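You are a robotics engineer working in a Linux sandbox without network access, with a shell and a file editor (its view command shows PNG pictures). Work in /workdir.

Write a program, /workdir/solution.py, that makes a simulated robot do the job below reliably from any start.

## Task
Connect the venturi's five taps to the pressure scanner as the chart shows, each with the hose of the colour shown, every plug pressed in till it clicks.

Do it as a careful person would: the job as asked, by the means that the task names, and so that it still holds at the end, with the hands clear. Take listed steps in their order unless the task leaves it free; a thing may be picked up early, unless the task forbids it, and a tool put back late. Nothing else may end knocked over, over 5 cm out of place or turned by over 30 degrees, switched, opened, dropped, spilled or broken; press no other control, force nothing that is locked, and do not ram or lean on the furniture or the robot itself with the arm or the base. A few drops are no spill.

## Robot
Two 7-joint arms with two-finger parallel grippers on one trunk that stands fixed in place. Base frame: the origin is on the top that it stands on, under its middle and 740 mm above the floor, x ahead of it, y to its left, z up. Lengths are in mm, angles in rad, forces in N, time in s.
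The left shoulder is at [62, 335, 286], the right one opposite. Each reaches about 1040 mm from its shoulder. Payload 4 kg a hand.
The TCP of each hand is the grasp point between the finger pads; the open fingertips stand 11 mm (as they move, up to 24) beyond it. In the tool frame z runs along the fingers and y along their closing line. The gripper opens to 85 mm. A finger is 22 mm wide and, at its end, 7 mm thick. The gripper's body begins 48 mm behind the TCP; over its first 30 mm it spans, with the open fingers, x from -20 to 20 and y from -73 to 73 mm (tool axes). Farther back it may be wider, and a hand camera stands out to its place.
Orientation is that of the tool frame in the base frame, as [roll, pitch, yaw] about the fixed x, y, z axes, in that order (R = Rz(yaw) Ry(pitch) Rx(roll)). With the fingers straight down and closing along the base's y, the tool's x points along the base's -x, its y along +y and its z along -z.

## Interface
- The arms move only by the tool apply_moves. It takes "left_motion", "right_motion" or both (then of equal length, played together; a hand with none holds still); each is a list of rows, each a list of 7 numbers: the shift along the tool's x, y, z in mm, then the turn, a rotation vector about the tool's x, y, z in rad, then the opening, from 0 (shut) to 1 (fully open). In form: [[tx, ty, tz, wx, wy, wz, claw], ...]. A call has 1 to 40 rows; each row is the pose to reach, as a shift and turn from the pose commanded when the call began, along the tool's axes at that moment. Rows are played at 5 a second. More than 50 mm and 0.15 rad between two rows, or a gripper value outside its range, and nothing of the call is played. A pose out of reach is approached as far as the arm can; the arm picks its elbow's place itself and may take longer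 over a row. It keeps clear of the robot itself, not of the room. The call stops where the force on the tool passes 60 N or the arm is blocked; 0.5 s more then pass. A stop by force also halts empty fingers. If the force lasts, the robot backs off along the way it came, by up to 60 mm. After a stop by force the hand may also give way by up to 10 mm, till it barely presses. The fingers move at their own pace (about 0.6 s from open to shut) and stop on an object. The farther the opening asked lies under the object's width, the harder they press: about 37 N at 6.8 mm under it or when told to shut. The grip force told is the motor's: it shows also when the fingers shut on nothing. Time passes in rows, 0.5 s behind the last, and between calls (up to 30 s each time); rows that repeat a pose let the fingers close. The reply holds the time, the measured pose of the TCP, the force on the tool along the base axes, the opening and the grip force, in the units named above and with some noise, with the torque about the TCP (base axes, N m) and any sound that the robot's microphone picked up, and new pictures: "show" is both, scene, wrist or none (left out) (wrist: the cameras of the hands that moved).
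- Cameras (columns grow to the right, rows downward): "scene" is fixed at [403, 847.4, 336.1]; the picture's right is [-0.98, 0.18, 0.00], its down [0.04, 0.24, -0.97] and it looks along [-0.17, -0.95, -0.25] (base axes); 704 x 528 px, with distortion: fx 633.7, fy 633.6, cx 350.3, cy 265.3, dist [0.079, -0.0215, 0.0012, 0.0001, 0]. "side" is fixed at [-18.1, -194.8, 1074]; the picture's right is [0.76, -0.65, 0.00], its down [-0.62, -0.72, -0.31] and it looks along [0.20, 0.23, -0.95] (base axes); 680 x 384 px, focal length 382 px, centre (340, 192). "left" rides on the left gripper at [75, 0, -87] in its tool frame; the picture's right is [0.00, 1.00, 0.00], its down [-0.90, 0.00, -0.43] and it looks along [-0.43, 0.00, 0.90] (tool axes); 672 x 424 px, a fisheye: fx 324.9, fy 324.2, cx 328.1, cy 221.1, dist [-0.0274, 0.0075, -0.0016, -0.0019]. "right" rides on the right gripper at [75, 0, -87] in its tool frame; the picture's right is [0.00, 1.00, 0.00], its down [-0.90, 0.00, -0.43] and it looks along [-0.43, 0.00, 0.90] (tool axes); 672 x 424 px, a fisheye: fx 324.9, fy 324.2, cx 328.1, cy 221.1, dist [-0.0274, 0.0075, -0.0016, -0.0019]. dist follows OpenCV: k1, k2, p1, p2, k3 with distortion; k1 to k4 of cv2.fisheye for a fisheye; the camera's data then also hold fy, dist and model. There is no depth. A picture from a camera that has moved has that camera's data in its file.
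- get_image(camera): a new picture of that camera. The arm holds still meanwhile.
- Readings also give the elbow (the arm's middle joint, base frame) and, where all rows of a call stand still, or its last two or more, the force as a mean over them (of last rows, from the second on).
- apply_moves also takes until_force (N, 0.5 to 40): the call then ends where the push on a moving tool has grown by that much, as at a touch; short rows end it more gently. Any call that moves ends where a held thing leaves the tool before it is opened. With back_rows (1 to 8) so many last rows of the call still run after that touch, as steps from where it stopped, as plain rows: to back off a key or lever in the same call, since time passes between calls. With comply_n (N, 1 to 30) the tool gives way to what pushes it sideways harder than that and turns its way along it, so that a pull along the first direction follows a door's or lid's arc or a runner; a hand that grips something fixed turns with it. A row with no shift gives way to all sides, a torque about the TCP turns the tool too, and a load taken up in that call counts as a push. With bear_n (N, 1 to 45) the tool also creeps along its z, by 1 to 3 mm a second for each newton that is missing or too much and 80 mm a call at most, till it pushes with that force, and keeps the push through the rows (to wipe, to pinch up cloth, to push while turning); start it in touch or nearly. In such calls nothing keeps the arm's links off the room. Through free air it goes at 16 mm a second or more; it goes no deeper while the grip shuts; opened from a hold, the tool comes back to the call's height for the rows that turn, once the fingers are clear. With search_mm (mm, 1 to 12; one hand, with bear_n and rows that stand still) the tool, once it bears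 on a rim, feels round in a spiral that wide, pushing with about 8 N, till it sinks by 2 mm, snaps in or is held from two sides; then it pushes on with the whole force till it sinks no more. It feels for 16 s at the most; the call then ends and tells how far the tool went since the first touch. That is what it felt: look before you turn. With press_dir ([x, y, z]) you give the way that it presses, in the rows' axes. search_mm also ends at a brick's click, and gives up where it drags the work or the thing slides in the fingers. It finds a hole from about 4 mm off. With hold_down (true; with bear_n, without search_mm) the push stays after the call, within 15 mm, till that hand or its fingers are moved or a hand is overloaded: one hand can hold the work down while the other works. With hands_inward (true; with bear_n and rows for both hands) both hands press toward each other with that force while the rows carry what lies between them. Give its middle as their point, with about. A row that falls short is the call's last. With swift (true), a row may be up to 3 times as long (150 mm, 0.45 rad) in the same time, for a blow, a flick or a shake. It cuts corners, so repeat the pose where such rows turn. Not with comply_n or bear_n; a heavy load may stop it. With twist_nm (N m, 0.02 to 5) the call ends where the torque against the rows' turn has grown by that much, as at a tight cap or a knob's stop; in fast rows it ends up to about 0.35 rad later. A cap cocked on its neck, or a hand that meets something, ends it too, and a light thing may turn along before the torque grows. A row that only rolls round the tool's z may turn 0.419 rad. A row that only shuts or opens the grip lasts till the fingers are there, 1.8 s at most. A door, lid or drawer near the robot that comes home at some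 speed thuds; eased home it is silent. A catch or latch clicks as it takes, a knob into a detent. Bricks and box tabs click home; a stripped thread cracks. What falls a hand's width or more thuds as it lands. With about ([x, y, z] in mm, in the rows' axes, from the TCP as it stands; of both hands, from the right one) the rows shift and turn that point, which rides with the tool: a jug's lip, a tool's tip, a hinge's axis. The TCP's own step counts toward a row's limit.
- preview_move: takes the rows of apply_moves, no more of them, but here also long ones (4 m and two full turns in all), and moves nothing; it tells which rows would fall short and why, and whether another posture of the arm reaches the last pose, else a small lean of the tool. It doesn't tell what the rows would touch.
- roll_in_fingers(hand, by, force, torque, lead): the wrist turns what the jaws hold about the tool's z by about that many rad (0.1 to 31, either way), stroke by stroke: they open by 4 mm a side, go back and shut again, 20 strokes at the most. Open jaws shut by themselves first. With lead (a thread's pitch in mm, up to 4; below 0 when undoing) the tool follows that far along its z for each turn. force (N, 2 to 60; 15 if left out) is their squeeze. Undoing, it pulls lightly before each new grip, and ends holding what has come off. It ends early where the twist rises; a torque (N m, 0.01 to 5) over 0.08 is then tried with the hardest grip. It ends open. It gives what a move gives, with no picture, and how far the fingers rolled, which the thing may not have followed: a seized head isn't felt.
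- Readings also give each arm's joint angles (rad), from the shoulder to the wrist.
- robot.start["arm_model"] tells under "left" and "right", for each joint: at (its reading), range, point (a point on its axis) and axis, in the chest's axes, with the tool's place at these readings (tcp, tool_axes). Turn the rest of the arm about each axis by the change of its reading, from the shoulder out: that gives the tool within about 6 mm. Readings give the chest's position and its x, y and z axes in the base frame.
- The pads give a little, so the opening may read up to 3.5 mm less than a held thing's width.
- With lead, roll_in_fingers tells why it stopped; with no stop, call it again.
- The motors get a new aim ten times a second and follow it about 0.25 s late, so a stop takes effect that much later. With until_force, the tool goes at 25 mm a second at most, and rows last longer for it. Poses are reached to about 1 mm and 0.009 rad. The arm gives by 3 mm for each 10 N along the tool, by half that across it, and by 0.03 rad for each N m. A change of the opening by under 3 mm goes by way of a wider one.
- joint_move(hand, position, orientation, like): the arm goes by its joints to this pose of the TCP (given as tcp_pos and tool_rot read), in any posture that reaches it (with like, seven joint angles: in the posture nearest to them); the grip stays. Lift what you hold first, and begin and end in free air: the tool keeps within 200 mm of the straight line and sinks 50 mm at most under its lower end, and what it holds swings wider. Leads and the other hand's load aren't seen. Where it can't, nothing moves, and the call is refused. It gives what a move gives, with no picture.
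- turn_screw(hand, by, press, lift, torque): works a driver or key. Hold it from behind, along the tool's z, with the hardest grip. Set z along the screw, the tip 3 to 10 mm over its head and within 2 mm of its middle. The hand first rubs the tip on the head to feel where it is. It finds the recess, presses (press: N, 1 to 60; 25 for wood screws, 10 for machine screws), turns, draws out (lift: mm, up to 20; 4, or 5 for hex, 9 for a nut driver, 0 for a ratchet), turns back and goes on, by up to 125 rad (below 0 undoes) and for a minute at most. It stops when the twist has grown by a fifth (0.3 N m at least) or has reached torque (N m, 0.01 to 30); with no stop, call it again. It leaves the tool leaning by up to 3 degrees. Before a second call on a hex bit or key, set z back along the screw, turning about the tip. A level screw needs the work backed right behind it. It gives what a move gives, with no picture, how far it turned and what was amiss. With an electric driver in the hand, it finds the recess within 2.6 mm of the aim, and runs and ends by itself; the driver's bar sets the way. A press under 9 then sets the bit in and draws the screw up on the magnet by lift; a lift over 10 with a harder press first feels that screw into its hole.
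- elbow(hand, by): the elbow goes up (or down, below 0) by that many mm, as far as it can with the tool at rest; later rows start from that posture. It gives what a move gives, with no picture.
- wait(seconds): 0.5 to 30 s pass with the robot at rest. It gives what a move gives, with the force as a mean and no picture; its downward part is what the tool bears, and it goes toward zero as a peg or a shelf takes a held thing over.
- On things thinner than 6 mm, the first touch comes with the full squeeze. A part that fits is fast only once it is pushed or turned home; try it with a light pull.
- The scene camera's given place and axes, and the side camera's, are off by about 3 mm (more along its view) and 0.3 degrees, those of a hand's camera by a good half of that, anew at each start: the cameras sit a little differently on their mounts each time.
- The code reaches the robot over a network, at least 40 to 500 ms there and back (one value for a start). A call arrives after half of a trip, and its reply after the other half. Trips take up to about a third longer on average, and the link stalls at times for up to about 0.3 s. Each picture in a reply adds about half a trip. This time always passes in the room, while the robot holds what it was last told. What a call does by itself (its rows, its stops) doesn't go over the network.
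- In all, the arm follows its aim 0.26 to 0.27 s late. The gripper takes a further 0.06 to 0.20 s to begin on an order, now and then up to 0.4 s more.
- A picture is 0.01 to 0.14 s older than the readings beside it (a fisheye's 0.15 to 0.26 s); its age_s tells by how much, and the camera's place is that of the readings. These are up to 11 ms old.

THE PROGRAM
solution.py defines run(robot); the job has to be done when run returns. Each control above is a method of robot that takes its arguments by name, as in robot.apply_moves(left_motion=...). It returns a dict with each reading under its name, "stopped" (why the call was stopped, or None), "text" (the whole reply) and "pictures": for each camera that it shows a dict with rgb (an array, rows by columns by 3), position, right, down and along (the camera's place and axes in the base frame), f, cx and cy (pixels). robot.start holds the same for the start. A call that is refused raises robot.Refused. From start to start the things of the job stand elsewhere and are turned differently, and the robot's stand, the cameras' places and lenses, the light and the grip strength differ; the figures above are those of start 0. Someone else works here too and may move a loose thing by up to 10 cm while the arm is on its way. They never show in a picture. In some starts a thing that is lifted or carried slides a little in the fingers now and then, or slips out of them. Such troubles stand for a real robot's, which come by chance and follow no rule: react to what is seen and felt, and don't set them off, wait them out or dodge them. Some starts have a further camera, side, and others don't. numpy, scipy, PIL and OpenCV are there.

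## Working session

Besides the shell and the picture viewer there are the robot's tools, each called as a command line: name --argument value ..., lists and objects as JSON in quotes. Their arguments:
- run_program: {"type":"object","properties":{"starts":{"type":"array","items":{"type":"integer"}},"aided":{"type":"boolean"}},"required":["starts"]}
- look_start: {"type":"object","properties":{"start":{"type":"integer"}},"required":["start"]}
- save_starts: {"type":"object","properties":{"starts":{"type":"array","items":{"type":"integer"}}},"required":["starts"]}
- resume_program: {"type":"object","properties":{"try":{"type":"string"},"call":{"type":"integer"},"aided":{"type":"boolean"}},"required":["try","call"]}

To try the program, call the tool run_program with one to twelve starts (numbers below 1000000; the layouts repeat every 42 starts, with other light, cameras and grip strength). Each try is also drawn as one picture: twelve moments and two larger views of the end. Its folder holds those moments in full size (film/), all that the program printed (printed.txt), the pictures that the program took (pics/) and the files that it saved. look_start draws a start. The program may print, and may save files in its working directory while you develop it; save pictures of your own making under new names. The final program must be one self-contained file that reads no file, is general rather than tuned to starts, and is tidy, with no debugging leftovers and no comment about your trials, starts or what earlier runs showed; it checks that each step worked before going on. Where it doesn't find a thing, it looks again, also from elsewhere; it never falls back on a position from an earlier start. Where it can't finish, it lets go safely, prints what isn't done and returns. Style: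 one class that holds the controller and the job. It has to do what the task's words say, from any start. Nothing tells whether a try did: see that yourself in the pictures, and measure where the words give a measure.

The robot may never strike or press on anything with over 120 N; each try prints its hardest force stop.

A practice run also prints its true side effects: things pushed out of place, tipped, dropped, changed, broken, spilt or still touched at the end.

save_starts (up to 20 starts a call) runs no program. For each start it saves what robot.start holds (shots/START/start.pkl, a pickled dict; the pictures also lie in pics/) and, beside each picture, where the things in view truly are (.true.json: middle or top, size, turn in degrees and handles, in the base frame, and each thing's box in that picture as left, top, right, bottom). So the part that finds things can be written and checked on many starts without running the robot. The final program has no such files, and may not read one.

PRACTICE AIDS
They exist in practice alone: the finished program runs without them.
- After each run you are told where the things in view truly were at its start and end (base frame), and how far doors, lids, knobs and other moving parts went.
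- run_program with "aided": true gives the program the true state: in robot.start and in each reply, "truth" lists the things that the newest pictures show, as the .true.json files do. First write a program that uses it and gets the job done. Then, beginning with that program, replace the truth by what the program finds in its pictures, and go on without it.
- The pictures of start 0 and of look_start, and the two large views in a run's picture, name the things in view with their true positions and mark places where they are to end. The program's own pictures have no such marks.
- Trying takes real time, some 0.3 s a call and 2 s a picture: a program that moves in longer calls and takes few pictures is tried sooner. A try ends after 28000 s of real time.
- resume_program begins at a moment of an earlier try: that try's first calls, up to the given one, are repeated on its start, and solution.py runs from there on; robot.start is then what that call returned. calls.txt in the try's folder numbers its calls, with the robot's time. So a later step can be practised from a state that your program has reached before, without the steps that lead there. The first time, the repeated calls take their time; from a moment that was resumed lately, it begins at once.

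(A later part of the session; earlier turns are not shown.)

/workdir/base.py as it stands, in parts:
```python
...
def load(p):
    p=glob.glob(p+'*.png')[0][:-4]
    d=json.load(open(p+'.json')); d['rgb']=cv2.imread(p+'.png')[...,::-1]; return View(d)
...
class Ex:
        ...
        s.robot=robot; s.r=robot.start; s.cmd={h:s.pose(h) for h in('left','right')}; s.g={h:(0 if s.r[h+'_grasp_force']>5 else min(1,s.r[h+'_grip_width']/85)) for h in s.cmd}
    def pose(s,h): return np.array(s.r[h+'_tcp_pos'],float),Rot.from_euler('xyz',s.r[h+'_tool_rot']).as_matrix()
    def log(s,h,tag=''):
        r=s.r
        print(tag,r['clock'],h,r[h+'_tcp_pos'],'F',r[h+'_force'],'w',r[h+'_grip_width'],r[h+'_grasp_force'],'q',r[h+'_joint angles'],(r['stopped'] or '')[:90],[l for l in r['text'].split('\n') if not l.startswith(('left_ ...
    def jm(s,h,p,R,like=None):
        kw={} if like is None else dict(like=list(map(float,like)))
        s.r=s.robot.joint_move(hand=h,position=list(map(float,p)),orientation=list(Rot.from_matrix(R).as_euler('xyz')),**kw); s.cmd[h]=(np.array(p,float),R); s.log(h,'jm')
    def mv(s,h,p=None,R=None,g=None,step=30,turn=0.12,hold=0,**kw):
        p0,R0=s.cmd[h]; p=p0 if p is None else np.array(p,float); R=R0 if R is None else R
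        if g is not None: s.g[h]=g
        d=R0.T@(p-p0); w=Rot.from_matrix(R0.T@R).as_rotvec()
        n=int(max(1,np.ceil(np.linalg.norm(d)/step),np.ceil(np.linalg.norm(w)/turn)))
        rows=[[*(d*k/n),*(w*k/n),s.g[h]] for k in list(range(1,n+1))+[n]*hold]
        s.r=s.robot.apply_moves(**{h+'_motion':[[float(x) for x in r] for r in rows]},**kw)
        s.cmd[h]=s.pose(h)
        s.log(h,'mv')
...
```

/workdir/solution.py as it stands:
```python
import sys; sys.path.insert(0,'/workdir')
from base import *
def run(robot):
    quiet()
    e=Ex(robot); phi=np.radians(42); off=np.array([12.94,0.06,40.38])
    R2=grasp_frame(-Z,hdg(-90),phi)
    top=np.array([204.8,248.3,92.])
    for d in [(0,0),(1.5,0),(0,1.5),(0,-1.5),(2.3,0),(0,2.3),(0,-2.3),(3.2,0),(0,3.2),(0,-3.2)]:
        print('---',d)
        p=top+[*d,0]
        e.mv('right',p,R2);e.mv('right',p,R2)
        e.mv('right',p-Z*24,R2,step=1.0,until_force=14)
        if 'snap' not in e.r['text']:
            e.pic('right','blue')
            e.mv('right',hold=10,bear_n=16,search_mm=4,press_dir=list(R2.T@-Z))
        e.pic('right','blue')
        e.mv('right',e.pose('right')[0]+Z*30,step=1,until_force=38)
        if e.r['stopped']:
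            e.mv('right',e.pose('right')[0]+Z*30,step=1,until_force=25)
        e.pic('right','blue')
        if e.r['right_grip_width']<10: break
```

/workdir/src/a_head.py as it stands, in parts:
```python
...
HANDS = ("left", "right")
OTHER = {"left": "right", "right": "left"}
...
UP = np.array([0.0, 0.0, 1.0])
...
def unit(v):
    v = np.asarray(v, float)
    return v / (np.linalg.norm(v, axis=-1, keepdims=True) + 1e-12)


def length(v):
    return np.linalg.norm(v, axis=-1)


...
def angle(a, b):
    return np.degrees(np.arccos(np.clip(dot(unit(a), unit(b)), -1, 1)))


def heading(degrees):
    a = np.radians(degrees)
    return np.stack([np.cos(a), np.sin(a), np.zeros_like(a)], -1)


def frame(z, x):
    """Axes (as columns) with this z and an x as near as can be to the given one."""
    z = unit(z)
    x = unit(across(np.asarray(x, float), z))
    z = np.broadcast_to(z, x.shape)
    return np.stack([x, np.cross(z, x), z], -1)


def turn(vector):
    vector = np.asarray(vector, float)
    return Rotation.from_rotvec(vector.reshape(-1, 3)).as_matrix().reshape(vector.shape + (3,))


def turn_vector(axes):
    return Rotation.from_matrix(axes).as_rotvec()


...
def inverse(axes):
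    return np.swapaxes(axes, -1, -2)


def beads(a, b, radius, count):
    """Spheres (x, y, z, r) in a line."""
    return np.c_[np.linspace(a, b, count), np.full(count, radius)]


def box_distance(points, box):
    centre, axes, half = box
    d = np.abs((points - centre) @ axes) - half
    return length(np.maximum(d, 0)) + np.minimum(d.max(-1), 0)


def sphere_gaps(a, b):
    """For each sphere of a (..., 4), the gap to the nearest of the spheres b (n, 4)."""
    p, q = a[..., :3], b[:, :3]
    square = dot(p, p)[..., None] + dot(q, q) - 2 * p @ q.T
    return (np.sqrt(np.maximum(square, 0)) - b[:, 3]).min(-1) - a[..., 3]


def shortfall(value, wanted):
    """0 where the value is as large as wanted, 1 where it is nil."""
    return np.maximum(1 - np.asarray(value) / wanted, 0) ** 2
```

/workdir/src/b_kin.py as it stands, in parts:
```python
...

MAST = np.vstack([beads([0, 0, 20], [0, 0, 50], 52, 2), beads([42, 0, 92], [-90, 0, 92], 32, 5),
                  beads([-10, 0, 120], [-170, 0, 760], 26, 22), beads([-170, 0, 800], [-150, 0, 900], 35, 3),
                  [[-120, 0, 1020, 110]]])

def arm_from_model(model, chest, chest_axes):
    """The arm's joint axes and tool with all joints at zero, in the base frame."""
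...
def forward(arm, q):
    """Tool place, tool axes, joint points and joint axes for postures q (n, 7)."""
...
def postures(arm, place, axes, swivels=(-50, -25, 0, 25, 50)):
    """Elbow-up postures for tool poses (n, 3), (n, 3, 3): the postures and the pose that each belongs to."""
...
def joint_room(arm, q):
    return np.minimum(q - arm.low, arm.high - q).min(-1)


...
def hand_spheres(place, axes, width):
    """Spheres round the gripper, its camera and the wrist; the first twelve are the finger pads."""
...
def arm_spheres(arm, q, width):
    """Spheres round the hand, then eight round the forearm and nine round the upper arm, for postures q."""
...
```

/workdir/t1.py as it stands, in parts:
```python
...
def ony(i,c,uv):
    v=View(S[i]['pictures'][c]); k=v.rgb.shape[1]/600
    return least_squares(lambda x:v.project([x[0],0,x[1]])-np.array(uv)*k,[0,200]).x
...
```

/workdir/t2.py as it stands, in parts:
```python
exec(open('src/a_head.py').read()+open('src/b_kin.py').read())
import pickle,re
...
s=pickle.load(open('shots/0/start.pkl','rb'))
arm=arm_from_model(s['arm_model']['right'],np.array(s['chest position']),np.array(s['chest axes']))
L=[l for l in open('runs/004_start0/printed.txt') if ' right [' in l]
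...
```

View /workdir/tmp/a.png

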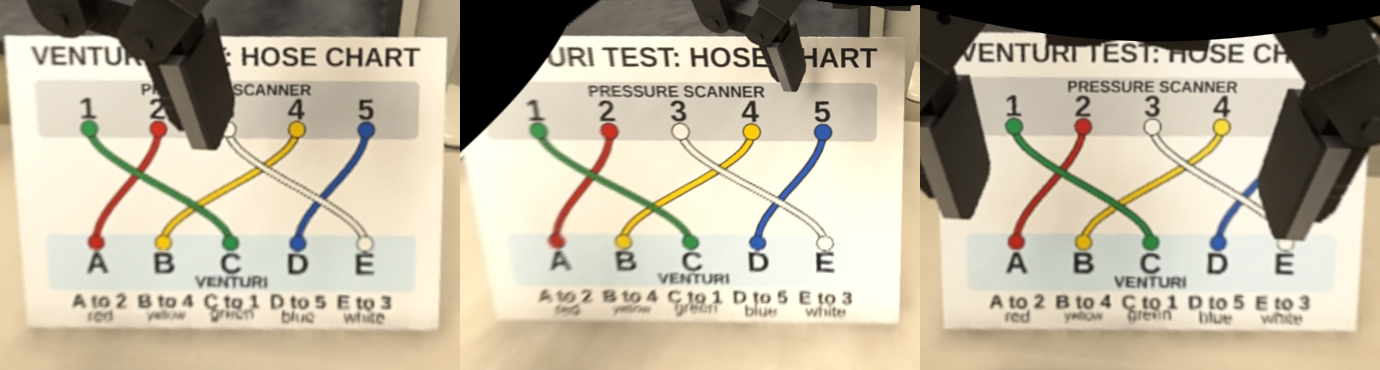

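```bash
cd /workdir; python3 - <<'E'
s=open('src/b_kin.py').read()
s=s.replace("""beads([0, 0, 20], [0, 0, 50], 52, 2), beads([42, 0, 92], [-90, 0, 92], 32, 5),
                  beads([-10, 0, 120], [-170, 0, 760], 26, 22), beads([-170, 0, 800], [-150, 0, 900], 35, 3),
                  [[-120, 0, 1020, 110]]""","""beads([0, 0, 10], [0, 0, 40], 57, 2), beads([60, 0, 102], [-80, 0, 108], 34, 6),
                  beads([5, 0, 130], [-160, 0, 740], 26, 22), beads([-155, 0, 780], [-120, 0, 900], 35, 3),
                  [[-90, 0, 1020, 120]]""")
open('src/b_kin.py','w').write(s)
E
cat > src/c_cam.py <<'E'

# ---------------------------------------------------------------- the hand cameras

CAMERA_PLACE = np.array([75.0, 0.0, -87.0])
CAMERA_AXES = frame([-0.43, 0.0, 0.903], [0.0, 1.0, 0.0])


def lens(view, theta):
    t = theta ** 2
    return 1 + t * (view.dist[0] + t * (view.dist[1] + t * (view.dist[2] + t * view.dist[3])))


def project(view, points):
    local = (points - view.place) @ view.axes
    off = length(local[..., :2]) + 1e-9
    theta = np.minimum(np.arctan2(off, local[..., 2]), 1.4)
    return local[..., :2] * (theta * lens(view, theta) / off)[..., None] * view.focal + view.centre


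def rays(view, pixels):
    m = (np.asarray(pixels, float) - view.centre) / view.focal
    off = theta = length(m) + 1e-9
    for _ in range(6):
        theta = off / lens(view, theta)
    return np.concatenate([m * (np.sin(theta) / off)[..., None], np.cos(theta)[..., None]], -1) @ view.axes.T


def sample(image, pixels):
    """The image's values at pixel positions (..., 2); zero outside it."""
    flat = pixels.reshape(-1, 2).astype(np.float32)
    grid = np.pad(flat, ((0, -len(flat) % 256), (0, 0))).reshape(-1, 256, 2)
    values = cv2.remap(image, grid, None, cv2.INTER_LINEAR)
    return values.reshape((-1,) + image.shape[2:])[:len(flat)].reshape(pixels.shape[:-1] + image.shape[2:])


def level_grid(xs, ys, z):
    x, y = np.meshgrid(xs, ys, indexing="ij")
    return np.stack([x, y, np.full(x.shape, z)], -1).astype(float)


def camera_poses(eye, target, ups):
    """Tool poses that put the camera at eye, looking at target, with the picture's top toward each of ups."""
    along = unit(np.subtract(target, eye))
    axes = frame(along, np.cross(along, ups)) @ CAMERA_AXES.T
    return eye - axes @ CAMERA_PLACE, axes

E
cat > src/m_ctl.py <<'E'

# ---------------------------------------------------------------- the controller and the job

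class HoseJob:
    def __init__(self, robot):
        self.robot = robot
        self.reading = robot.start
        chest, chest_axes = np.array(robot.start["chest position"]), np.array(robot.start["chest axes"])
        self.arms = {h: arm_from_model(robot.start["arm_model"][h], chest, chest_axes) for h in HANDS}
        self.claw = {h: 1.0 for h in HANDS}
        self.mount_error = {h: np.zeros(6) for h in HANDS}
        self.held = {h: None for h in HANDS}
        self.sounds = []
        self.random = np.random.default_rng(0)
        self.boxes = [chart_box(np.array([380.0, 200.0, 0.0]), 0.0, 400)]
        self.INIT

    # ------------------------------------------------ readings

    def call(self, name, **arguments):
        self.reading = getattr(self.robot, name)(**arguments)
        self.listen(self.reading)
        return self.reading["stopped"]

    def listen(self, reply):
        self.sounds += [line for line in reply["text"].splitlines() if line.startswith("heard")]

    def heard(self, sound, since):
        return any(sound in line for line in self.sounds[since:])

    def pose(self, hand):
        return (np.array(self.reading[hand + "_tcp_pos"], float),
                Rotation.from_euler("xyz", self.reading[hand + "_tool_rot"]).as_matrix())

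    def joints(self, hand):
        return np.array([self.reading[hand + "_joint angles"]], float)

    def width(self, hand):
        return float(np.clip(self.reading[hand + "_grip_width"], 0, 85))

    def look(self, hand):
        """A new picture of a hand's camera, with the camera's pose corrected for its mount."""
        reply = self.robot.get_image(camera=hand)
        self.listen(reply)
        return make_view(reply["pictures"][hand], hand, self.mount_error[hand],
                         {h: (*self.pose(h), self.width(h)) for h in HANDS}, self.body(OTHER[hand]))

    # ------------------------------------------------ clearance

    def body(self, hand):
        return np.vstack([arm_spheres(self.arms[hand], self.joints(hand), self.width(hand))[0],
                          self.arms[hand].column])

    def room_gaps(self, spheres):
        """Gaps from spheres to the bench's fixtures, the mast and the bounds of the work space."""
        centres = spheres[..., :3]
        nearest = (np.array([520.0, 760.0]) - np.abs(centres[..., :2] - [220.0, 0.0])).min(-1)
        for box in self.boxes:
            nearest = np.minimum(nearest, box_distance(centres, box))
        return np.minimum(nearest - spheres[..., 3], sphere_gaps(spheres, MAST))

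    def clearance(self, hand, q, width, other=None):
        """For postures q, the least gap to the room and to the robot itself (other: the other arm's spheres)."""
        arm = self.arms[hand]
        spheres = arm_spheres(arm, q, width)
        other = self.arms[OTHER[hand]].column if other is None else other
        front, upper = spheres[:, :-20:2, None], spheres[:, None, -9:]
        own = (length(front[..., :3] - upper[..., :3]) - front[..., 3] - upper[..., 3]).min((1, 2))
        robot = np.minimum(sphere_gaps(spheres[:, :-9], arm.column).min(1), sphere_gaps(spheres, other).min(1))
        return np.minimum(self.room_gaps(spheres[:, 12:]).min(1), np.minimum(own, robot) - 15)

    # ------------------------------------------------ motion

    def play(self, rows, **options):
        motions = {h + "_motion": [[*map(float, row), self.claw[h]] for row in rows[h]] for h in rows}
        return self.call("apply_moves", **motions, **options)

    def trace(self, paths, **options):
        """Takes one hand or both through lists of poses; tells whether they got to the end."""
        for start in range(0, len(next(iter(paths.values()))), 39):
            rows = {}
            for hand, path in paths.items():
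                place, axes = self.pose(hand)
                part = path[start:start + 39]
                rows[hand] = [np.r_[(p - place) @ axes, turn_vector(axes.T @ r)] for p, r in part + part[-1:]]
            if self.play(rows, **options):
                return False
            if any(length(self.pose(h)[0] - paths[h][start:start + 39][-1][0]) > 6 for h in paths):
                return False
        return True

    def glide(self, goals, step=30.0, **options):
        """Moves one hand or both in straight lines to their goal poses."""
        count = max(max(length(p - self.pose(h)[0]) / step, length(turn_vector(self.pose(h)[1].T @ r)) / 0.1)
                    for h, (p, r) in goals.items())
        shares = np.linspace(0, 1, int(count) + 2)[1:]
        return self.trace({h: [between(self.pose(h), goals[h], s) for s in shares] for h in goals}, **options)

    def shift(self, hand, by, **options):
        place, axes = self.pose(hand)
        return self.glide({hand: (place + by, axes)}, **options)

    def grip(self, hand, width):
        self.claw[hand] = width / 85
        self.play({hand: [np.zeros(6)] * 3})

    def route(self, hand, goals, costs, floor):
        """A clear way through joint space to one of the goal postures: its corners and that goal's index."""
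        arm, other, width = self.arms[hand], self.body(OTHER[hand]), self.width(hand)
        start = self.joints(hand)

        def slack(q):
            place, axes, points, _ = forward(arm, q)
            spheres = hand_spheres(place, axes, width)
            terms = [self.clearance(hand, q, width, other) - 20, (spheres[..., 2] - spheres[..., 3]).min(1) - floor,
                     points[:, 3, 2] - 380, (70 if self.held[hand] else 100) - angle(axes[:, :, 2], -UP)]
            if self.held[hand]:
                hose = np.c_[place - 120 * UP, np.full(len(q), 70.0)]
                terms.append(sphere_gaps(hose, np.vstack([other, arm.column, MAST])))
            return np.stack(terms, 1)

        n = 120
        places = self.random.uniform([200, -330, floor + 60], [520, 330, max(floor + 200, 480)], (n, 3))
        tools = frame(self.random.normal(0, 0.45, (n, 3)) * [1, 1, 0] - UP, heading(self.random.uniform(0, 360, n)))
        stops = postures(arm, places + [0, 0.35 * arm.shoulder[1], 0], tools, (0,))[0]
        near = np.vstack([start, goals[np.argsort(costs)[:3]]]).repeat(25, 0)
        stops = np.vstack([stops, np.clip(near + self.random.normal(0, 0.3, near.shape), arm.low + 0.1, arm.high - 0.1)])
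        nodes = np.vstack([start, goals, stops[slack(stops).min(1) > 5]])
        allowed = np.minimum(slack(nodes) - 3, 0)
        weights = length((nodes[:, None] - nodes) * [1.3, 1.3, 1, 1, 0.7, 0.7, 0.5]) + 0.4
        checked = set()
        for _ in range(600):
            far, before = dijkstra(weights, indices=0, return_predecessors=True)
            way = [1 + int(np.argmin(far[1:1 + len(goals)] + costs))]
            if not np.isfinite(far[way[0]]):
                break
            while way[0]:
                way.insert(0, before[way[0]])
            for a, b in set(zip(way, way[1:])) - checked:
                line = np.linspace(nodes[a], nodes[b], int(weights[a, b] / 0.06))
                if (slack(line) < np.minimum(allowed[a], allowed[b])).any():
                    weights[a, b] = weights[b, a] = np.inf
                checked.add((a, b))
            if np.isfinite(weights[way[:-1], way[1:]]).all():
                return nodes[way], way[-1] - 1
        raise RuntimeError(f"no clear way for the {hand} arm")

    def travel(self, hand, goals, costs=None, floor=150.0):
        """Takes the arm by its joints to the best of the goal postures, above the floor; gives that goal's index."""
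        costs = np.zeros(len(goals)) if costs is None else np.array(costs, float)
        if not len(goals):
            raise RuntimeError(f"out of the {hand} arm's reach")
        for _ in range(4):
            best = np.argsort(costs + 0.3 * length(goals - self.joints(hand)))[:40]
            corners, chosen = self.route(hand, goals[best], costs[best], floor)
            steps = np.vstack([np.linspace(a, b, int(np.abs(b - a).max() / 0.9) + 2)[1:]
                               for a, b in zip(corners, corners[1:])])
            try:
                for q, place, axes in zip(steps, *forward(self.arms[hand], steps)[:2]):
                    if self.call("joint_move", hand=hand, position=place.tolist(), like=q.tolist(),
                                 orientation=Rotation.from_matrix(axes).as_euler("xyz").tolist()):
                        raise RuntimeError(f"the {hand} arm was stopped on its way")
                return best[chosen]
            except self.robot.Refused:
                costs[best[chosen]] += 5
        raise RuntimeError(f"the {hand} arm refuses to go there")

    def view_from(self, hand, eye, target, ups=None):
        """Brings a hand's camera to eye and takes a picture of the target."""
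        ups = heading(np.arange(0, 360, 30.0)) if ups is None else np.reshape(ups, (-1, 3))
        q, _ = postures(self.arms[hand], *camera_poses(np.array(eye, float), target, ups))
        q = q[self.clearance(hand, q, self.width(hand), self.body(OTHER[hand])) > 25]
        self.travel(hand, q, 4 * shortfall(joint_room(self.arms[hand], q), 0.4))
        self.call("wait", seconds=0.5)
        return self.look(hand)

    def park(self, hand):
        """Takes an empty hand out of the other's way, to its own side."""
        arm = self.arms[hand]
        places = np.tile([330.0, 1.55 * arm.shoulder[1], 380.0], (12, 1))
        if length(self.pose(hand)[0] - places[0]) > 20:
            q, _ = postures(arm, places, frame(-UP, heading(np.arange(0, 360, 30.0))), (0,))
            self.travel(hand, q, 4 * shortfall(joint_room(arm, q), 0.4))
E
cat >> src/a_head.py <<'E'

def between(a, b, share):
    """The pose part of the way from pose a to pose b."""
    return a[0] + share * (b[0] - a[0]), a[1] @ turn(share * turn_vector(inverse(a[1]) @ b[1]))

E
cat > tmp/survey_tail.py <<'E'
HoseJob.INIT=0
def chart_box(foot,yaw,half=215):
    back=heading(yaw); up=back*np.cos(np.radians(62))+UP*np.sin(np.radians(62)); ax=frame(up,back)
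    return foot+up*150+ax[:,0]*50, ax, np.array([52,half,155.])
import pickle,sys,time
def make_view(pic,hand,err,tools,body): return dict(pic=pic,hand=hand,tools=tools,body=body)
def run(robot):
    sys.stdout=open('log.txt','w',buffering=1)
    j=HoseJob(robot); V=[]
    oc=j.call
    def call(name,**kw):
        t=time.time()
        try: r=oc(name,**kw)
        except robot.Refused as e: print('REFUSED',e); raise
        if name=='joint_move': print(j.reading['clock'],round(time.time()-t,1),kw['hand'],np.round(kw['position']),np.round(kw['like'],2),np.abs(j.joints(kw['hand'])-kw['like']).max().round(2),r)
        return r
    j.call=call
    j.glide({h:(np.r_[min(j.pose(h)[0][0],420),j.pose(h)[0][1],390],j.pose(h)[1]) for h in HANDS})
    c=np.array([t['centre'] for t in robot.start['truth'] if t['name']=='hose chart'][0])*[1,1,0]+[-265,-10,50]
    V.append(j.view_from('left',[250,180,450],[540,180,150],[1,0,0]))
    V.append(j.view_from('left',[290,190,430],[290,190,0],[[1,0,0],[-1,0,0]]))
    V.append(j.view_from('left',c+[20,90,260],c,[[1,0,0]]))
    V.append(j.view_from('left',c+[-10,-90,260],c,[[-1,0,0]]))
    j.park('left')
    V.append(j.view_from('right',c+[20,-90,260],c,[[1,0,0]]))
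    V.append(j.view_from('right',c+[-60,60,260],c,[[-1,0,0]]))
    V.append(j.view_from('right',[290,-170,450],[290,-170,0]))
    pickle.dump(V,open('views.pkl','wb'))
E
cat src/a_head.py src/b_kin.py src/c_cam.py src/m_ctl.py tmp/survey_tail.py > solution.py
```

```text
(no output)
```

run_program --starts '[1]' --aided true

```text
start 1: the program crashed; ended at 2 s after 1 calls; force stops 0; side effects: none; picture: runs/007_start1/film.png
truly, at the start (base frame, mm): red pressure hose middle [287.0, -234.0, 4.0]; red hose plug middle [172.0, -211.0, 8.0], turned -88.0 degrees; red hose plug middle [400.0, -203.0, 8.0], turned -88.0 degrees; yellow pressure hose middle [320.0, -331.0, 4.0]; yellow hose plug middle [207.0, -301.0, 8.0], turned -92.0 degrees; yellow hose plug middle [435.0, -309.0, 8.0], turned -93.0 degrees; green pressure hose middle [234.0, -85.0, 4.0]; green hose plug middle [117.0, -77.0, 8.0], turned -80.0 degrees; green hose plug middle [342.0, -39.0, 8.0], turned -80.0 degrees; blue pressure hose middle [194.0, -295.0, 4.0]; blue hose plug middle [94.0, -234.0, 8.0], turned -108.0 degrees; blue hose plug middle [311.0, -304.0, 8.0], turned -108.0 degrees; white pressure hose middle [352.0, -193.0, 4.0]; white hose plug middle [243.0, -177.0, 8.0], turned -87.0 degrees; white hose plug middle [471.0, -167.0, 8.0], turned -87.0 degrees; hose chart middle [564.0, 106.0, 133.0], turned -92.0 degrees
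truly, at the end (base frame, mm): red pressure hose middle [287.0, -234.0, 4.0]; red hose plug middle [172.0, -211.0, 8.0], turned -88.0 degrees; red hose plug middle [400.0, -203.0, 8.0], turned -88.0 degrees; yellow pressure hose middle [320.0, -331.0, 4.0]; yellow hose plug middle [207.0, -301.0, 8.0], turned -92.0 degrees; yellow hose plug middle [435.0, -309.0, 8.0], turned -93.0 degrees; green pressure hose middle [234.0, -85.0, 4.0]; green hose plug middle [117.0, -77.0, 8.0], turned -80.0 degrees; green hose plug middle [342.0, -39.0, 8.0], turned -80.0 degrees; blue pressure hose middle [194.0, -295.0, 4.0]; blue hose plug middle [94.0, -234.0, 8.0], turned -108.0 degrees; blue hose plug middle [311.0, -304.0, 8.0], turned -108.0 degrees; white pressure hose middle [352.0, -193.0, 4.0]; white hose plug middle [243.0, -177.0, 8.0], turned -87.0 degrees; white hose plug middle [471.0, -167.0, 8.0], turned -87.0 degrees; hose chart middle [564.0, 106.0, 133.0], turned -92.0 degrees
Traceback (most recent call last):
  File "solution.py", line 460, in run
    V.append(j.view_from('left',[250,180,450],[540,180,150],[1,0,0]))
             ~~~~~~~~~~~^^^^^^^^^^^^^^^^^^^^^^^^^^^^^^^^^^^^^^^^^^^^
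  File "solution.py", line 430, in view_from
    self.travel(hand, q, 4 * shortfall(joint_room(self.arms[hand], q), 0.4))
    ~~~~~~~~~~~^^^^^^^^^^^^^^^^^^^^^^^^^^^^^^^^^^^^^^^^^^^^^^^^^^^^^^^^^^^^^
  File "solution.py", line 409, in travel
    raise RuntimeError(f"out of the {hand} arm's reach")
RuntimeError: out of the left arm's reach
```

```bash
cd /workdir; d=$(ls -d runs/* | tail -1); cat $d/log.txt | cut -c1-150
```

```text
(no output)
```

```bash
cd /workdir; cat > mock.py <<'E'
import pickle,json,numpy as np
from scipy.spatial.transform import Rotation
class Mock:
    class Refused(Exception): pass
    def __init__(s,G,i):
        s.G=G; s.start=pickle.load(open(f'/workdir/shots/{i}/start.pkl','rb')); s.r=dict(s.start)
        T={}
        for c in s.start['pictures']:
            for t in json.load(open(f'/workdir/shots/{i}/pics/000_{c}.true.json'))['things']: T[(t['name'],tuple(t['centre']))]=t
        s.start['truth']=s.r['truth']=list(T.values())
        s.arms={h:G['arm_from_model'](s.start['arm_model'][h],np.array(s.start['chest position']),np.array(s.start['chest axes'])) for h in('left','right')}
    def setq(s,h,q):
        p,R,_,_=s.G['forward'](s.arms[h],q); s.r=dict(s.r); s.r[h+'_joint angles']=list(q[0]); s.r[h+'_tcp_pos']=list(p[0]); s.r[h+'_tool_rot']=list(Rotation.from_matrix(R[0]).as_euler('xyz'))
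    def joint_move(s,hand,position,orientation,like):
        s.r['clock']+=1+abs(np.array(like)-s.r[hand+'_joint angles']).max()/0.6; s.setq(hand,np.array([like])); return s.r
    def apply_moves(s,**kw):
        for h in('left','right'):
            if h+'_motion' in kw:
                q=np.array([s.r[h+'_joint angles']]); p,R,_,_=s.G['forward'](s.arms[h],q)
                for row in kw[h+'_motion']:
                    q,m=s.G['follow'](s.arms[h],q,p[0]+R[0]@row[:3],R[0]@s.G['turn'](row[3:6]),4)
                    if s.G['joint_room'](s.arms[h],q)[0]<0 or m[0]>2: print('MOCK LIMIT',h,q.round(2),m)
                s.setq(h,q); s.r[h+'_grip_width']=max(16,85*row[6])
        return s.r
    def wait(s,seconds): return s.r
    def get_image(s,camera): return dict(text='',pictures={camera:s.start['pictures'][camera]},truth=s.r['truth'])
E
sed -i 's/\[250,180,450\],\[540,180,150\],\[1,0,0\]/[330,170,450],[540,170,110],[[1,0,0]]/; s/c,\[\[1,0,0\]\]/c,heading(np.array([-30,0,30.]))/; s/c,\[\[-1,0,0\]\]/c,heading(np.array([150,180,210.]))/; s/,\[\[1,0,0\],\[-1,0,0\]\]//; s/\[20,90,260\]/[20,60,260]/' tmp/survey_tail.py
python3 - <<'E'
s=open('tmp/survey_tail.py').read()
s=s.replace("    j.call=call\n","""    j.call=call
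    vf=j.view_from
    def view_from(h,e,t,u=None):
        try: return vf(h,e,t,u)
        except RuntimeError as x: print(x,e); return vf(h,e,t)
    j.view_from=view_from
""")
open('tmp/survey_tail.py','w').write(s)
E
cat src/a_head.py src/b_kin.py src/c_cam.py src/m_ctl.py tmp/survey_tail.py > solution.py; cd tmp; for i in 1 7 17 16 3 5; do time python3 -c "
import sys; sys.path.insert(0,'..')
import runpy; from mock import *
G=runpy.run_path('../solution.py'); G['run'](Mock(G,$i))"; grep -v None log.txt; tail -1 log.txt; done 2>&1 | grep -v "^user\|^sys\|^$"
```

```text
real	0m1.032s
47.49527435180047 0.0 right [ 316. -185.  339.] [ 0.21  0.18  0.    1.65 -0.29  1.65  2.44] 0.0 None
Traceback (most recent call last):
  File "../solution.py", line 460, in view_from
    try: return vf(h,e,t,u)
                ~~^^^^^^^^^
  File "../solution.py", line 430, in view_from
    self.travel(hand, q, 4 * shortfall(joint_room(self.arms[hand], q), 0.4))
    ~~~~~~~~~~~^^^^^^^^^^^^^^^^^^^^^^^^^^^^^^^^^^^^^^^^^^^^^^^^^^^^^^^^^^^^^
  File "../solution.py", line 409, in travel
    raise RuntimeError(f"out of the {hand} arm's reach")
RuntimeError: out of the right arm's reach
During handling of the above exception, another exception occurred:
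Traceback (most recent call last):
  File "<string>", line 4, in <module>
    G=runpy.run_path('../solution.py'); G['run'](Mock(G,7))
                                        ~~~~~~~~^^^^^^^^^^^
  File "../solution.py", line 471, in run
    V.append(j.view_from('right',c+[-60,60,260],c,heading(np.array([150,180,210.]))))
             ~~~~~~~~~~~^^^^^^^^^^^^^^^^^^^^^^^^^^^^^^^^^^^^^^^^^^^^^^^^^^^^^^^^^^^^
  File "../solution.py", line 461, in view_from
    except RuntimeError as x: print(x,e); return vf(h,e,t)
                                                 ~~^^^^^^^
  File "../solution.py", line 430, in view_from
    self.travel(hand, q, 4 * shortfall(joint_room(self.arms[hand], q), 0.4))
    ~~~~~~~~~~~^^^^^^^^^^^^^^^^^^^^^^^^^^^^^^^^^^^^^^^^^^^^^^^^^^^^^^^^^^^^^
  File "../solution.py", line 409, in travel
    raise RuntimeError(f"out of the {hand} arm's reach")
RuntimeError: out of the right arm's reach
real	0m1.029s
out of the left arm's reach [242. 287. 310.]
out of the right arm's reach [162. 287. 310.]
out of the right arm's reach [162. 287. 310.]
Traceback (most recent call last):
  File "../solution.py", line 460, in view_from
    try: return vf(h,e,t,u)
                ~~^^^^^^^^^
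  File "../solution.py", line 430, in view_from
    self.travel(hand, q, 4 * shortfall(joint_room(self.arms[hand], q), 0.4))
    ~~~~~~~~~~~^^^^^^^^^^^^^^^^^^^^^^^^^^^^^^^^^^^^^^^^^^^^^^^^^^^^^^^^^^^^^
  File "../solution.py", line 409, in travel
    raise RuntimeError(f"out of the {hand} arm's reach")
RuntimeError: out of the right arm's reach
During handling of the above exception, another exception occurred:
Traceback (most recent call last):
  File "<string>", line 4, in <module>
    G=runpy.run_path('../solution.py'); G['run'](Mock(G,17))
                                        ~~~~~~~~^^^^^^^^^^^^
  File "../solution.py", line 471, in run
    V.append(j.view_from('right',c+[-60,60,260],c,heading(np.array([150,180,210.]))))
             ~~~~~~~~~~~^^^^^^^^^^^^^^^^^^^^^^^^^^^^^^^^^^^^^^^^^^^^^^^^^^^^^^^^^^^^
  File "../solution.py", line 461, in view_from
    except RuntimeError as x: print(x,e); return vf(h,e,t)
                                                 ~~^^^^^^^
  File "../solution.py", line 430, in view_from
    self.travel(hand, q, 4 * shortfall(joint_room(self.arms[hand], q), 0.4))
    ~~~~~~~~~~~^^^^^^^^^^^^^^^^^^^^^^^^^^^^^^^^^^^^^^^^^^^^^^^^^^^^^^^^^^^^^
  File "../solution.py", line 409, in travel
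    raise RuntimeError(f"out of the {hand} arm's reach")
RuntimeError: out of the right arm's reach
real	0m1.047s
out of the left arm's reach [246. 365. 310.]
out of the right arm's reach [166. 365. 310.]
out of the right arm's reach [166. 365. 310.]
real	0m1.195s
49.633182554359145 0.0 right [ 316. -185.  339.] [ 0.21  0.18  0.    1.65 -0.29  1.65  2.44] 0.0 None
real	0m0.893s
40.87410756941977 0.0 right [ 316. -185.  339.] [ 0.21  0.18  0.    1.65 -0.29  1.65  2.44] 0.0 None
real	0m1.172s
48.10055759476017 0.0 right [ 316. -185.  339.] [ 0.21  0.18  0.    1.65 -0.29  1.65  2.44] 0.0 None
```

```bash
cd /workdir; python3 - <<'E'
s=open('src/m_ctl.py').read()
a=s.index("    def view_from"); b=s.index("    def park")
s=s[:a]+'''    def view_from(self, hand, eye, target, top=None):
        """Takes a picture of the target from as near to eye as the arm can, the picture's top toward a heading."""
        n = 240
        offsets = self.random.normal(0, 1, (n, 3)) * [1, 1, 0.4] * np.linspace(0, 90, n)[:, None]
        tops = self.random.uniform(0, 360, n)
        q, owner = postures(self.arms[hand], *camera_poses(eye + offsets, target, heading(tops)), (-30, 0, 30))
        costs = length(offsets)[owner] / 25 + 4 * shortfall(joint_room(self.arms[hand], q), 0.4)
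        if top is not None:
            costs += (angle(heading(tops[owner]), heading(top)) / 25) ** 2
        spheres = arm_spheres(self.arms[hand], q, self.width(hand))
        clear = ((self.clearance(hand, q, self.width(hand), self.body(OTHER[hand])) > 25)
                 & ((spheres[..., 2] - spheres[..., 3]).min(1) > TRAVEL_FLOOR))
        self.travel(hand, q[clear], costs[clear])
        self.call("wait", seconds=0.5)
        return self.look(hand)

'''+s[b:]
s=s.replace("floor=150.0","floor=TRAVEL_FLOOR").replace("class HoseJob:","TRAVEL_FLOOR = 160.0\n\n\nclass HoseJob:")
open('src/m_ctl.py','w').write(s)
s=open('tmp/survey_tail.py').read()
a=s.index("    vf=j.view_from"); b=s.index("    j.glide")
s=s[:a]+s[b:]
s=s.replace("[[1,0,0]]","0").replace("heading(np.array([-30,0,30.]))","0").replace("heading(np.array([150,180,210.]))","180")
open('tmp/survey_tail.py','w').write(s)
E
cat src/a_head.py src/b_kin.py src/c_cam.py src/m_ctl.py tmp/survey_tail.py > solution.py; cd tmp; for i in 1 7 17 16 3 5; do python3 -c "
import sys; sys.path.insert(0,'..')
import runpy; from mock import *
G=runpy.run_path('../solution.py'); G['run'](Mock(G,$i))"; grep -v None log.txt; tail -1 log.txt; done 2>&1 | tail
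```

```text
49.907886509710785 0.0 right [ 320. -179.  339.] [ 0.29  0.24  0.    1.58 -0.23  1.71  2.6 ] 0.0 None
52.40985225845638 0.0 right [ 320. -179.  339.] [ 0.29  0.24  0.    1.58 -0.23  1.71  2.6 ] 0.0 None
53.29729584399501 0.0 right [ 305. -194.  340.] [ 1.46  0.31  1.77  1.84 -0.57  1.73  2.53] 0.0 None
50.89759114579165 0.0 right [ 320. -179.  339.] [ 0.29  0.24  0.    1.58 -0.23  1.71  2.6 ] 0.0 None
46.27794122161004 0.0 right [ 320. -179.  339.] [ 0.29  0.24  0.    1.58 -0.23  1.71  2.6 ] 0.0 None
50.07915387444999 0.0 right [ 320. -179.  339.] [ 0.29  0.24  0.    1.58 -0.23  1.71  2.6 ] 0.0 None
```

run_program --starts '[4,7,17,16,3,11]' --aided true

```text
start 4: the program ran to its end; ended at 78 s after 37 calls; force stops 0; side effects: none; picture: runs/008_start4/film.png
truly, at the start (base frame, mm): red pressure hose middle [236.0, -266.0, 4.0]; red hose plug middle [119.0, -256.0, 8.0], turned -82.0 degrees; red hose plug middle [345.0, -223.0, 8.0], turned -81.0 degrees; yellow pressure hose middle [245.0, -376.0, 4.0]; yellow hose plug middle [157.0, -299.0, 8.0], turned -118.0 degrees; yellow hose plug middle [358.0, -406.0, 8.0], turned -118.0 degrees; green pressure hose middle [203.0, -63.0, 4.0]; green hose plug middle [99.0, -11.0, 8.0], turned -104.0 degrees; green hose plug middle [321.0, -64.0, 8.0], turned -104.0 degrees; blue pressure hose middle [411.0, -262.0, 4.0]; blue hose plug middle [294.0, -275.0, 8.0], turned -70.0 degrees; blue hose plug middle [509.0, -199.0, 8.0], turned -70.0 degrees; white pressure hose middle [366.0, -169.0, 4.0]; white hose plug middle [249.0, -167.0, 8.0], turned -77.0 degrees; white hose plug middle [471.0, -118.0, 8.0], turned -77.0 degrees; hose chart middle [551.0, 233.0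, 133.0], turned -95.0 degrees
truly, at the end (base frame, mm): red pressure hose middle [236.0, -266.0, 4.0]; red hose plug middle [119.0, -256.0, 8.0], turned -82.0 degrees; red hose plug middle [345.0, -223.0, 8.0], turned -81.0 degrees; yellow pressure hose middle [245.0, -376.0, 4.0]; yellow hose plug middle [157.0, -299.0, 8.0], turned -118.0 degrees; yellow hose plug middle [358.0, -406.0, 8.0], turned -118.0 degrees; green pressure hose middle [203.0, -63.0, 4.0]; green hose plug middle [99.0, -11.0, 8.0], turned -104.0 degrees; green hose plug middle [321.0, -64.0, 8.0], turned -104.0 degrees; blue pressure hose middle [411.0, -262.0, 4.0]; blue hose plug middle [294.0, -275.0, 8.0], turned -70.0 degrees; blue hose plug middle [509.0, -199.0, 8.0], turned -70.0 degrees; white pressure hose middle [366.0, -169.0, 4.0]; white hose plug middle [249.0, -167.0, 8.0], turned -77.0 degrees; white hose plug middle [471.0, -118.0, 8.0], turned -77.0 degrees; cell thumb nut middle [310.0, 615.0, 8.0], turned -90.0 degrees

start 7: the program ran to its end; ended at 84 s after 39 calls; force stops 0; side effects: none; picture: runs/008_start7/film.png
truly, at the start (base frame, mm): red pressure hose middle [195.0, -195.0, 4.0]; red hose plug middle [79.0, -174.0, 8.0], turned -87.0 degrees; red hose plug middle [307.0, -163.0, 8.0], turned -87.0 degrees; yellow pressure hose middle [345.0, -263.0, 4.0]; yellow hose plug middle [229.0, -280.0, 8.0], turned -69.0 degrees; yellow hose plug middle [442.0, -196.0, 8.0], turned -68.0 degrees; green pressure hose middle [291.0, -45.0, 4.0]; green hose plug middle [176.0, -22.0, 8.0], turned -88.0 degrees; green hose plug middle [404.0, -13.0, 8.0], turned -88.0 degrees; blue pressure hose middle [250.0, -241.0, 4.0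]; blue hose plug middle [136.0, -219.0, 8.0], turned -90.0 degrees; blue hose plug middle [364.0, -220.0, 8.0], turned -90.0 degrees; white pressure hose middle [355.0, -65.0, 7.0]; white hose plug middle [250.0, -15.0, 8.0], turned -102.0 degrees; white hose plug middle [473.0, -64.0, 8.0], turned -103.0 degrees; hose chart middle [487.0, 237.0, 133.0], turned -92.0 degrees
truly, at the end (base frame, mm): red pressure hose middle [195.0, -195.0, 4.0]; red hose plug middle [79.0, -174.0, 8.0], turned -87.0 degrees; red hose plug middle [307.0, -163.0, 8.0], turned -87.0 degrees; yellow pressure hose middle [345.0, -263.0, 4.0]; yellow hose plug middle [229.0, -280.0, 8.0], turned -69.0 degrees; yellow hose plug middle [442.0, -196.0, 8.0], turned -68.0 degrees; green pressure hose middle [291.0, -45.0, 4.0]; green hose plug middle [176.0, -22.0, 8.0], turned -88.0 degrees; green hose plug middle [404.0, -13.0, 8.0], turned -88.0 degrees; blue pressure hose middle [250.0, -241.0, 4.0]; blue hose plug middle [136.0, -219.0, 8.0], turned -90.0 degrees; blue hose plug middle [364.0, -220.0, 8.0], turned -90.0 degrees; white pressure hose middle [355.0, -65.0, 7.0]; white hose plug middle [250.0, -15.0, 8.0], turned -102.0 degrees; white hose plug middle [473.0, -64.0, 8.0], turned -103.0 degrees; cell thumb nut middle [325.0, 665.0, 8.0], turned -90.0 degrees

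start 17: the program ran to its end; ended at 84 s after 39 calls; force stops 0; side effects: none; picture: runs/008_start17/film.png
truly, at the start (base frame, mm): red pressure hose middle [346.0, -64.0, 4.0]; red hose plug middle [241.0, -11.0, 8.0], turned -104.0 degrees; red hose plug middle [463.0, -65.0, 8.0], turned -104.0 degrees; yellow pressure hose middle [257.0, -211.0, 7.0]; yellow hose plug middle [140.0, -224.0, 8.0], turned 82.0 degrees; yellow hose plug middle [369.0, -247.0, 8.0], turned 87.0 degrees; green pressure hose middle [224.0, -48.0, 5.0]; green hose plug middle [116.0, -3.0, 8.0], turned -99.0 degrees; green hose plug middle [341.0, -39.0, 9.0], turned -98.0 degrees; blue pressure hose middle [165.0, -254.0, 4.0]; blue hose plug middle [56.0, -208.0, 8.0], turned -100.0 degrees; blue hose plug middle [281.0, -245.0, 8.0], turned -99.0 degrees; white pressure hose middle [258.0, -129.0, 4.0]; white hose plug middle [158.0, -69.0, 8.0], turned -108.0 degrees; white hose plug middle [375.0, -138.0, 8.0], turned -108.0 degrees; hose chart middle [491.0, 315.0, 133.0], turned -86.0 degrees
truly, at the end (base frame, mm): red pressure hose middle [346.0, -64.0, 4.0]; red hose plug middle [241.0, -11.0, 8.0], turned -104.0 degrees; red hose plug middle [463.0, -65.0, 8.0], turned -104.0 degrees; yellow pressure hose middle [257.0, -211.0, 7.0]; yellow hose plug middle [140.0, -224.0, 8.0], turned 82.0 degrees; yellow hose plug middle [369.0, -247.0, 8.0], turned 87.0 degrees; green pressure hose middle [224.0, -48.0, 5.0]; green hose plug middle [116.0, -3.0, 8.0], turned -99.0 degrees; green hose plug middle [341.0, -39.0, 9.0], turned -98.0 degrees; blue pressure hose middle [165.0, -254.0, 4.0]; blue hose plug middle [56.0, -208.0,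 8.0], turned -100.0 degrees; blue hose plug middle [281.0, -245.0, 8.0], turned -99.0 degrees; white pressure hose middle [258.0, -129.0, 4.0]; white hose plug middle [158.0, -69.0, 8.0], turned -108.0 degrees; white hose plug middle [375.0, -138.0, 8.0], turned -108.0 degrees; hose chart middle [491.0, 315.0, 133.0], turned -86.0 degrees

start 16: the program ran to its end; ended at 87 s after 38 calls; force stops 0; side effects: none; picture: runs/008_start16/film.png
truly, at the start (base frame, mm): red pressure hose middle [207.0, -232.0, 4.0]; red hose plug middle [109.0, -167.0, 8.0], turned -110.0 degrees; red hose plug middle [323.0, -246.0, 8.0], turned -110.0 degrees; yellow pressure hose middle [362.0, -363.0, 4.0]; yellow hose plug middle [257.0, -312.0, 8.0], turned -103.0 degrees; yellow hose plug middle [479.0, -362.0, 8.0], turned -103.0 degrees; green pressure hose middle [240.0, -98.0, 12.0]; green hose plug middle [132.0, -54.0, 8.0], turned -99.0 degrees; green hose plug middle [356.0, -92.0, 8.0], turned -99.0 degrees; blue pressure hose middle [292.0, -294.0, 4.0]; blue hose plug middle [175.0, -267.0, 8.0], turned -92.0 degrees; blue hose plug middle [403.0, -273.0, 8.0], turned -92.0 degrees; white pressure hose middle [308.0, -122.0, 4.0]; white hose plug middle [194.0, -96.0, 8.0], turned -90.0 degrees; white hose plug middle [422.0, -94.0, 8.0], turned -90.0 degrees; hose chart middle [578.0, 82.0, 133.0], turned -88.0 degrees
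truly, at the end (base frame, mm): red pressure hose middle [207.0, -232.0, 4.0]; red hose plug middle [109.0, -167.0, 8.0], turned -110.0 degrees; red hose plug middle [323.0, -246.0, 8.0], turned -110.0 degrees; yellow pressure hose middle [362.0, -363.0, 4.0]; yellow hose plug middle [257.0, -312.0, 8.0], turned -103.0 degrees; yellow hose plug middle [479.0, -362.0, 8.0], turned -103.0 degrees; green pressure hose middle [240.0, -98.0, 12.0]; green hose plug middle [132.0, -54.0, 8.0], turned -99.0 degrees; green hose plug middle [356.0, -92.0, 8.0], turned -99.0 degrees; blue pressure hose middle [292.0, -294.0, 4.0]; blue hose plug middle [175.0, -267.0, 8.0], turned -92.0 degrees; blue hose plug middle [403.0, -273.0, 8.0], turned -92.0 degrees; white pressure hose middle [308.0, -122.0, 4.0]; white hose plug middle [194.0, -96.0, 8.0], turned -90.0 degrees; white hose plug middle [422.0, -94.0, 8.0], turned -90.0 degrees; cell thumb nut middle [310.0, 615.0, 8.0], turned -90.0 degrees

start 3: the program ran to its end; ended at 73 s after 36 calls; force stops 0; side effects: none; picture: runs/008_start3/film.png
truly, at the start (base frame, mm): red pressure hose middle [430.0, -46.0, 4.0]; red hose plug middle [325.0, 8.0, 8.0], turned -104.0 degrees; red hose plug middle [547.0, -47.0, 8.0], turned -104.0 degrees; yellow pressure hose middle [226.0, -288.0, 4.0]; yellow hose plug middle [122.0, -234.0, 8.0], turned -104.0 degrees; yellow hose plug middle [343.0, -291.0, 8.0], turned -104.0 degrees; green pressure hose middle [357.0, -59.0, 8.0]; green hose plug middle [244.0, -26.0, 8.0], turned -93.0 degrees; green hose plug middle [473.0, -40.0, 8.0], turned -95.0 degrees; blue pressure hose middle [311.0, -250.0, 4.0]; blue hose plug middle [195.0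, -232.0, 8.0], turned -86.0 degrees; blue hose plug middle [423.0, -214.0, 8.0], turned -86.0 degrees; white pressure hose middle [378.0, -134.0, 4.0]; white hose plug middle [261.0, -120.0, 8.0], turned -83.0 degrees; white hose plug middle [488.0, -94.0, 8.0], turned -83.0 degrees; hose chart middle [594.0, 228.0, 133.0], turned -91.0 degrees
truly, at the end (base frame, mm): red pressure hose middle [430.0, -46.0, 4.0]; red hose plug middle [325.0, 8.0, 8.0], turned -104.0 degrees; red hose plug middle [547.0, -47.0, 8.0], turned -104.0 degrees; yellow pressure hose middle [226.0, -288.0, 4.0]; yellow hose plug middle [122.0, -234.0, 8.0], turned -104.0 degrees; yellow hose plug middle [343.0, -291.0, 8.0], turned -104.0 degrees; green pressure hose middle [357.0, -59.0, 8.0]; green hose plug middle [244.0, -26.0, 8.0], turned -93.0 degrees; green hose plug middle [473.0, -40.0, 8.0], turned -95.0 degrees; blue pressure hose middle [311.0, -250.0, 4.0]; blue hose plug middle [195.0, -232.0, 8.0], turned -86.0 degrees; blue hose plug middle [423.0, -214.0, 8.0], turned -86.0 degrees; white pressure hose middle [378.0, -134.0, 4.0]; white hose plug middle [261.0, -120.0, 8.0], turned -83.0 degrees; white hose plug middle [488.0, -94.0, 8.0], turned -83.0 degrees; cell thumb nut middle [310.0, 665.0, 8.0], turned -90.0 degrees

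start 11: the program ran to its end; ended at 86 s after 38 calls; force stops 0; side effects: none; picture: runs/008_start11/film.png
truly, at the start (base frame, mm): red pressure hose middle [402.0, -212.0, 10.0]; red hose plug middle [303.0, -149.0, 8.0], turned -110.0 degrees; red hose plug middle [518.0, -226.0, 8.0], turned -110.0 degrees; yellow pressure hose middle [259.0, -401.0, 4.0]; yellow hose plug middle [150.0, -358.0, 8.0], turned -98.0 degrees; yellow hose plug middle [376.0, -391.0, 8.0], turned -98.0 degrees; green pressure hose middle [248.0, -116.0, 4.0]; green hose plug middle [135.0, -86.0, 8.0], turned -91.0 degrees; green hose plug middle [363.0, -91.0, 8.0], turned -91.0 degrees; blue pressure hose middle [313.0, -324.0, 4.0]; blue hose plug middle [199.0, -298.0, 8.0], turned -89.0 degrees; blue hose plug middle [427.0, -296.0, 8.0], turned -89.0 degrees; white pressure hose middle [312.0, -257.0, 4.0]; white hose plug middle [203.0, -214.0, 8.0], turned -98.0 degrees; white hose plug middle [429.0, -247.0, 8.0], turned -98.0 degrees; hose chart middle [560.0, 116.0, 133.0], turned -98.0 degrees
truly, at the end (base frame, mm): red pressure hose middle [402.0, -212.0, 10.0]; red hose plug middle [303.0, -149.0, 8.0], turned -110.0 degrees; red hose plug middle [518.0, -226.0, 8.0], turned -110.0 degrees; yellow pressure hose middle [259.0, -401.0, 4.0]; yellow hose plug middle [150.0, -358.0, 8.0], turned -98.0 degrees; yellow hose plug middle [376.0, -391.0, 8.0], turned -98.0 degrees; green pressure hose middle [248.0, -116.0, 4.0]; green hose plug middle [135.0, -86.0, 8.0], turned -91.0 degrees; green hose plug middle [363.0, -91.0, 8.0], turned -91.0 degrees; blue pressure hose middle [313.0, -324.0, 4.0]; blue hose plug middle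 [199.0, -298.0, 8.0], turned -89.0 degrees; blue hose plug middle [427.0, -296.0, 8.0], turned -89.0 degrees; white pressure hose middle [312.0, -257.0, 4.0]; white hose plug middle [203.0, -214.0, 8.0], turned -98.0 degrees; white hose plug middle [429.0, -247.0, 8.0], turned -98.0 degrees; cell thumb nut middle [310.0, 565.0, 8.0], turned -90.0 degrees
```

```bash
cd /workdir; d=$(ls -d runs/* | tail -1); cat $d/log.txt | cut -c1-150 | head -12; grep -v None $(ls runs/*/log.txt | tail -6)
```

```text
5.0 3.4 left [400.   7. 372.] [ 0.88  0.4  -0.01  1.17  0.19  1.62  1.58] 0.01 None
8.2 3.6 left [386.  52. 361.] [ 0.97  0.3  -0.01  1.4   0.38  1.53  0.81] 0.02 None
11.3 3.0 left [378.  93. 356.] [ 1.07  0.2  -0.    1.63  0.57  1.43  0.03] 0.02 None
14.4 3.8 left [375. 125. 354.] [ 1.16  0.1  -0.    1.87  0.76  1.34 -0.74] 0.01 None
17.5 2.3 left [371. 148. 350.] [ 1.25  0.01  0.    2.1   0.95  1.25 -1.51] 0.05 None
20.7 4.0 left [362. 162. 340.] [ 1.35 -0.09  0.    2.33  1.14  1.16 -2.28] 0.0 None
25.4 3.0 left [258. 182. 319.] [ 1.21 -0.27  0.    2.14  0.48  1.23 -1.58] 0.07 None
29.2 2.3 left [219. 243. 245.] [ 0.88 -0.44  0.01  2.42  0.27  0.98 -1.25] 0.06 None
34.0 2.9 left [224. 231. 245.] [ 0.8  -0.27 -0.02  2.31  0.2   1.06 -0.47] 0.06 None
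37.1 2.8 left [229. 216. 242.] [ 0.78 -0.09 -0.01  2.19  0.15  1.16  0.27] 0.05 None
40.2 2.8 left [235. 201. 234.] [ 0.76  0.08 -0.01  2.07  0.11  1.25  1.02] 0.05 None
43.2 2.6 left [242. 184. 222.] [ 0.74  0.26 -0.    1.96  0.06  1.35  1.76] 0.03 None
```

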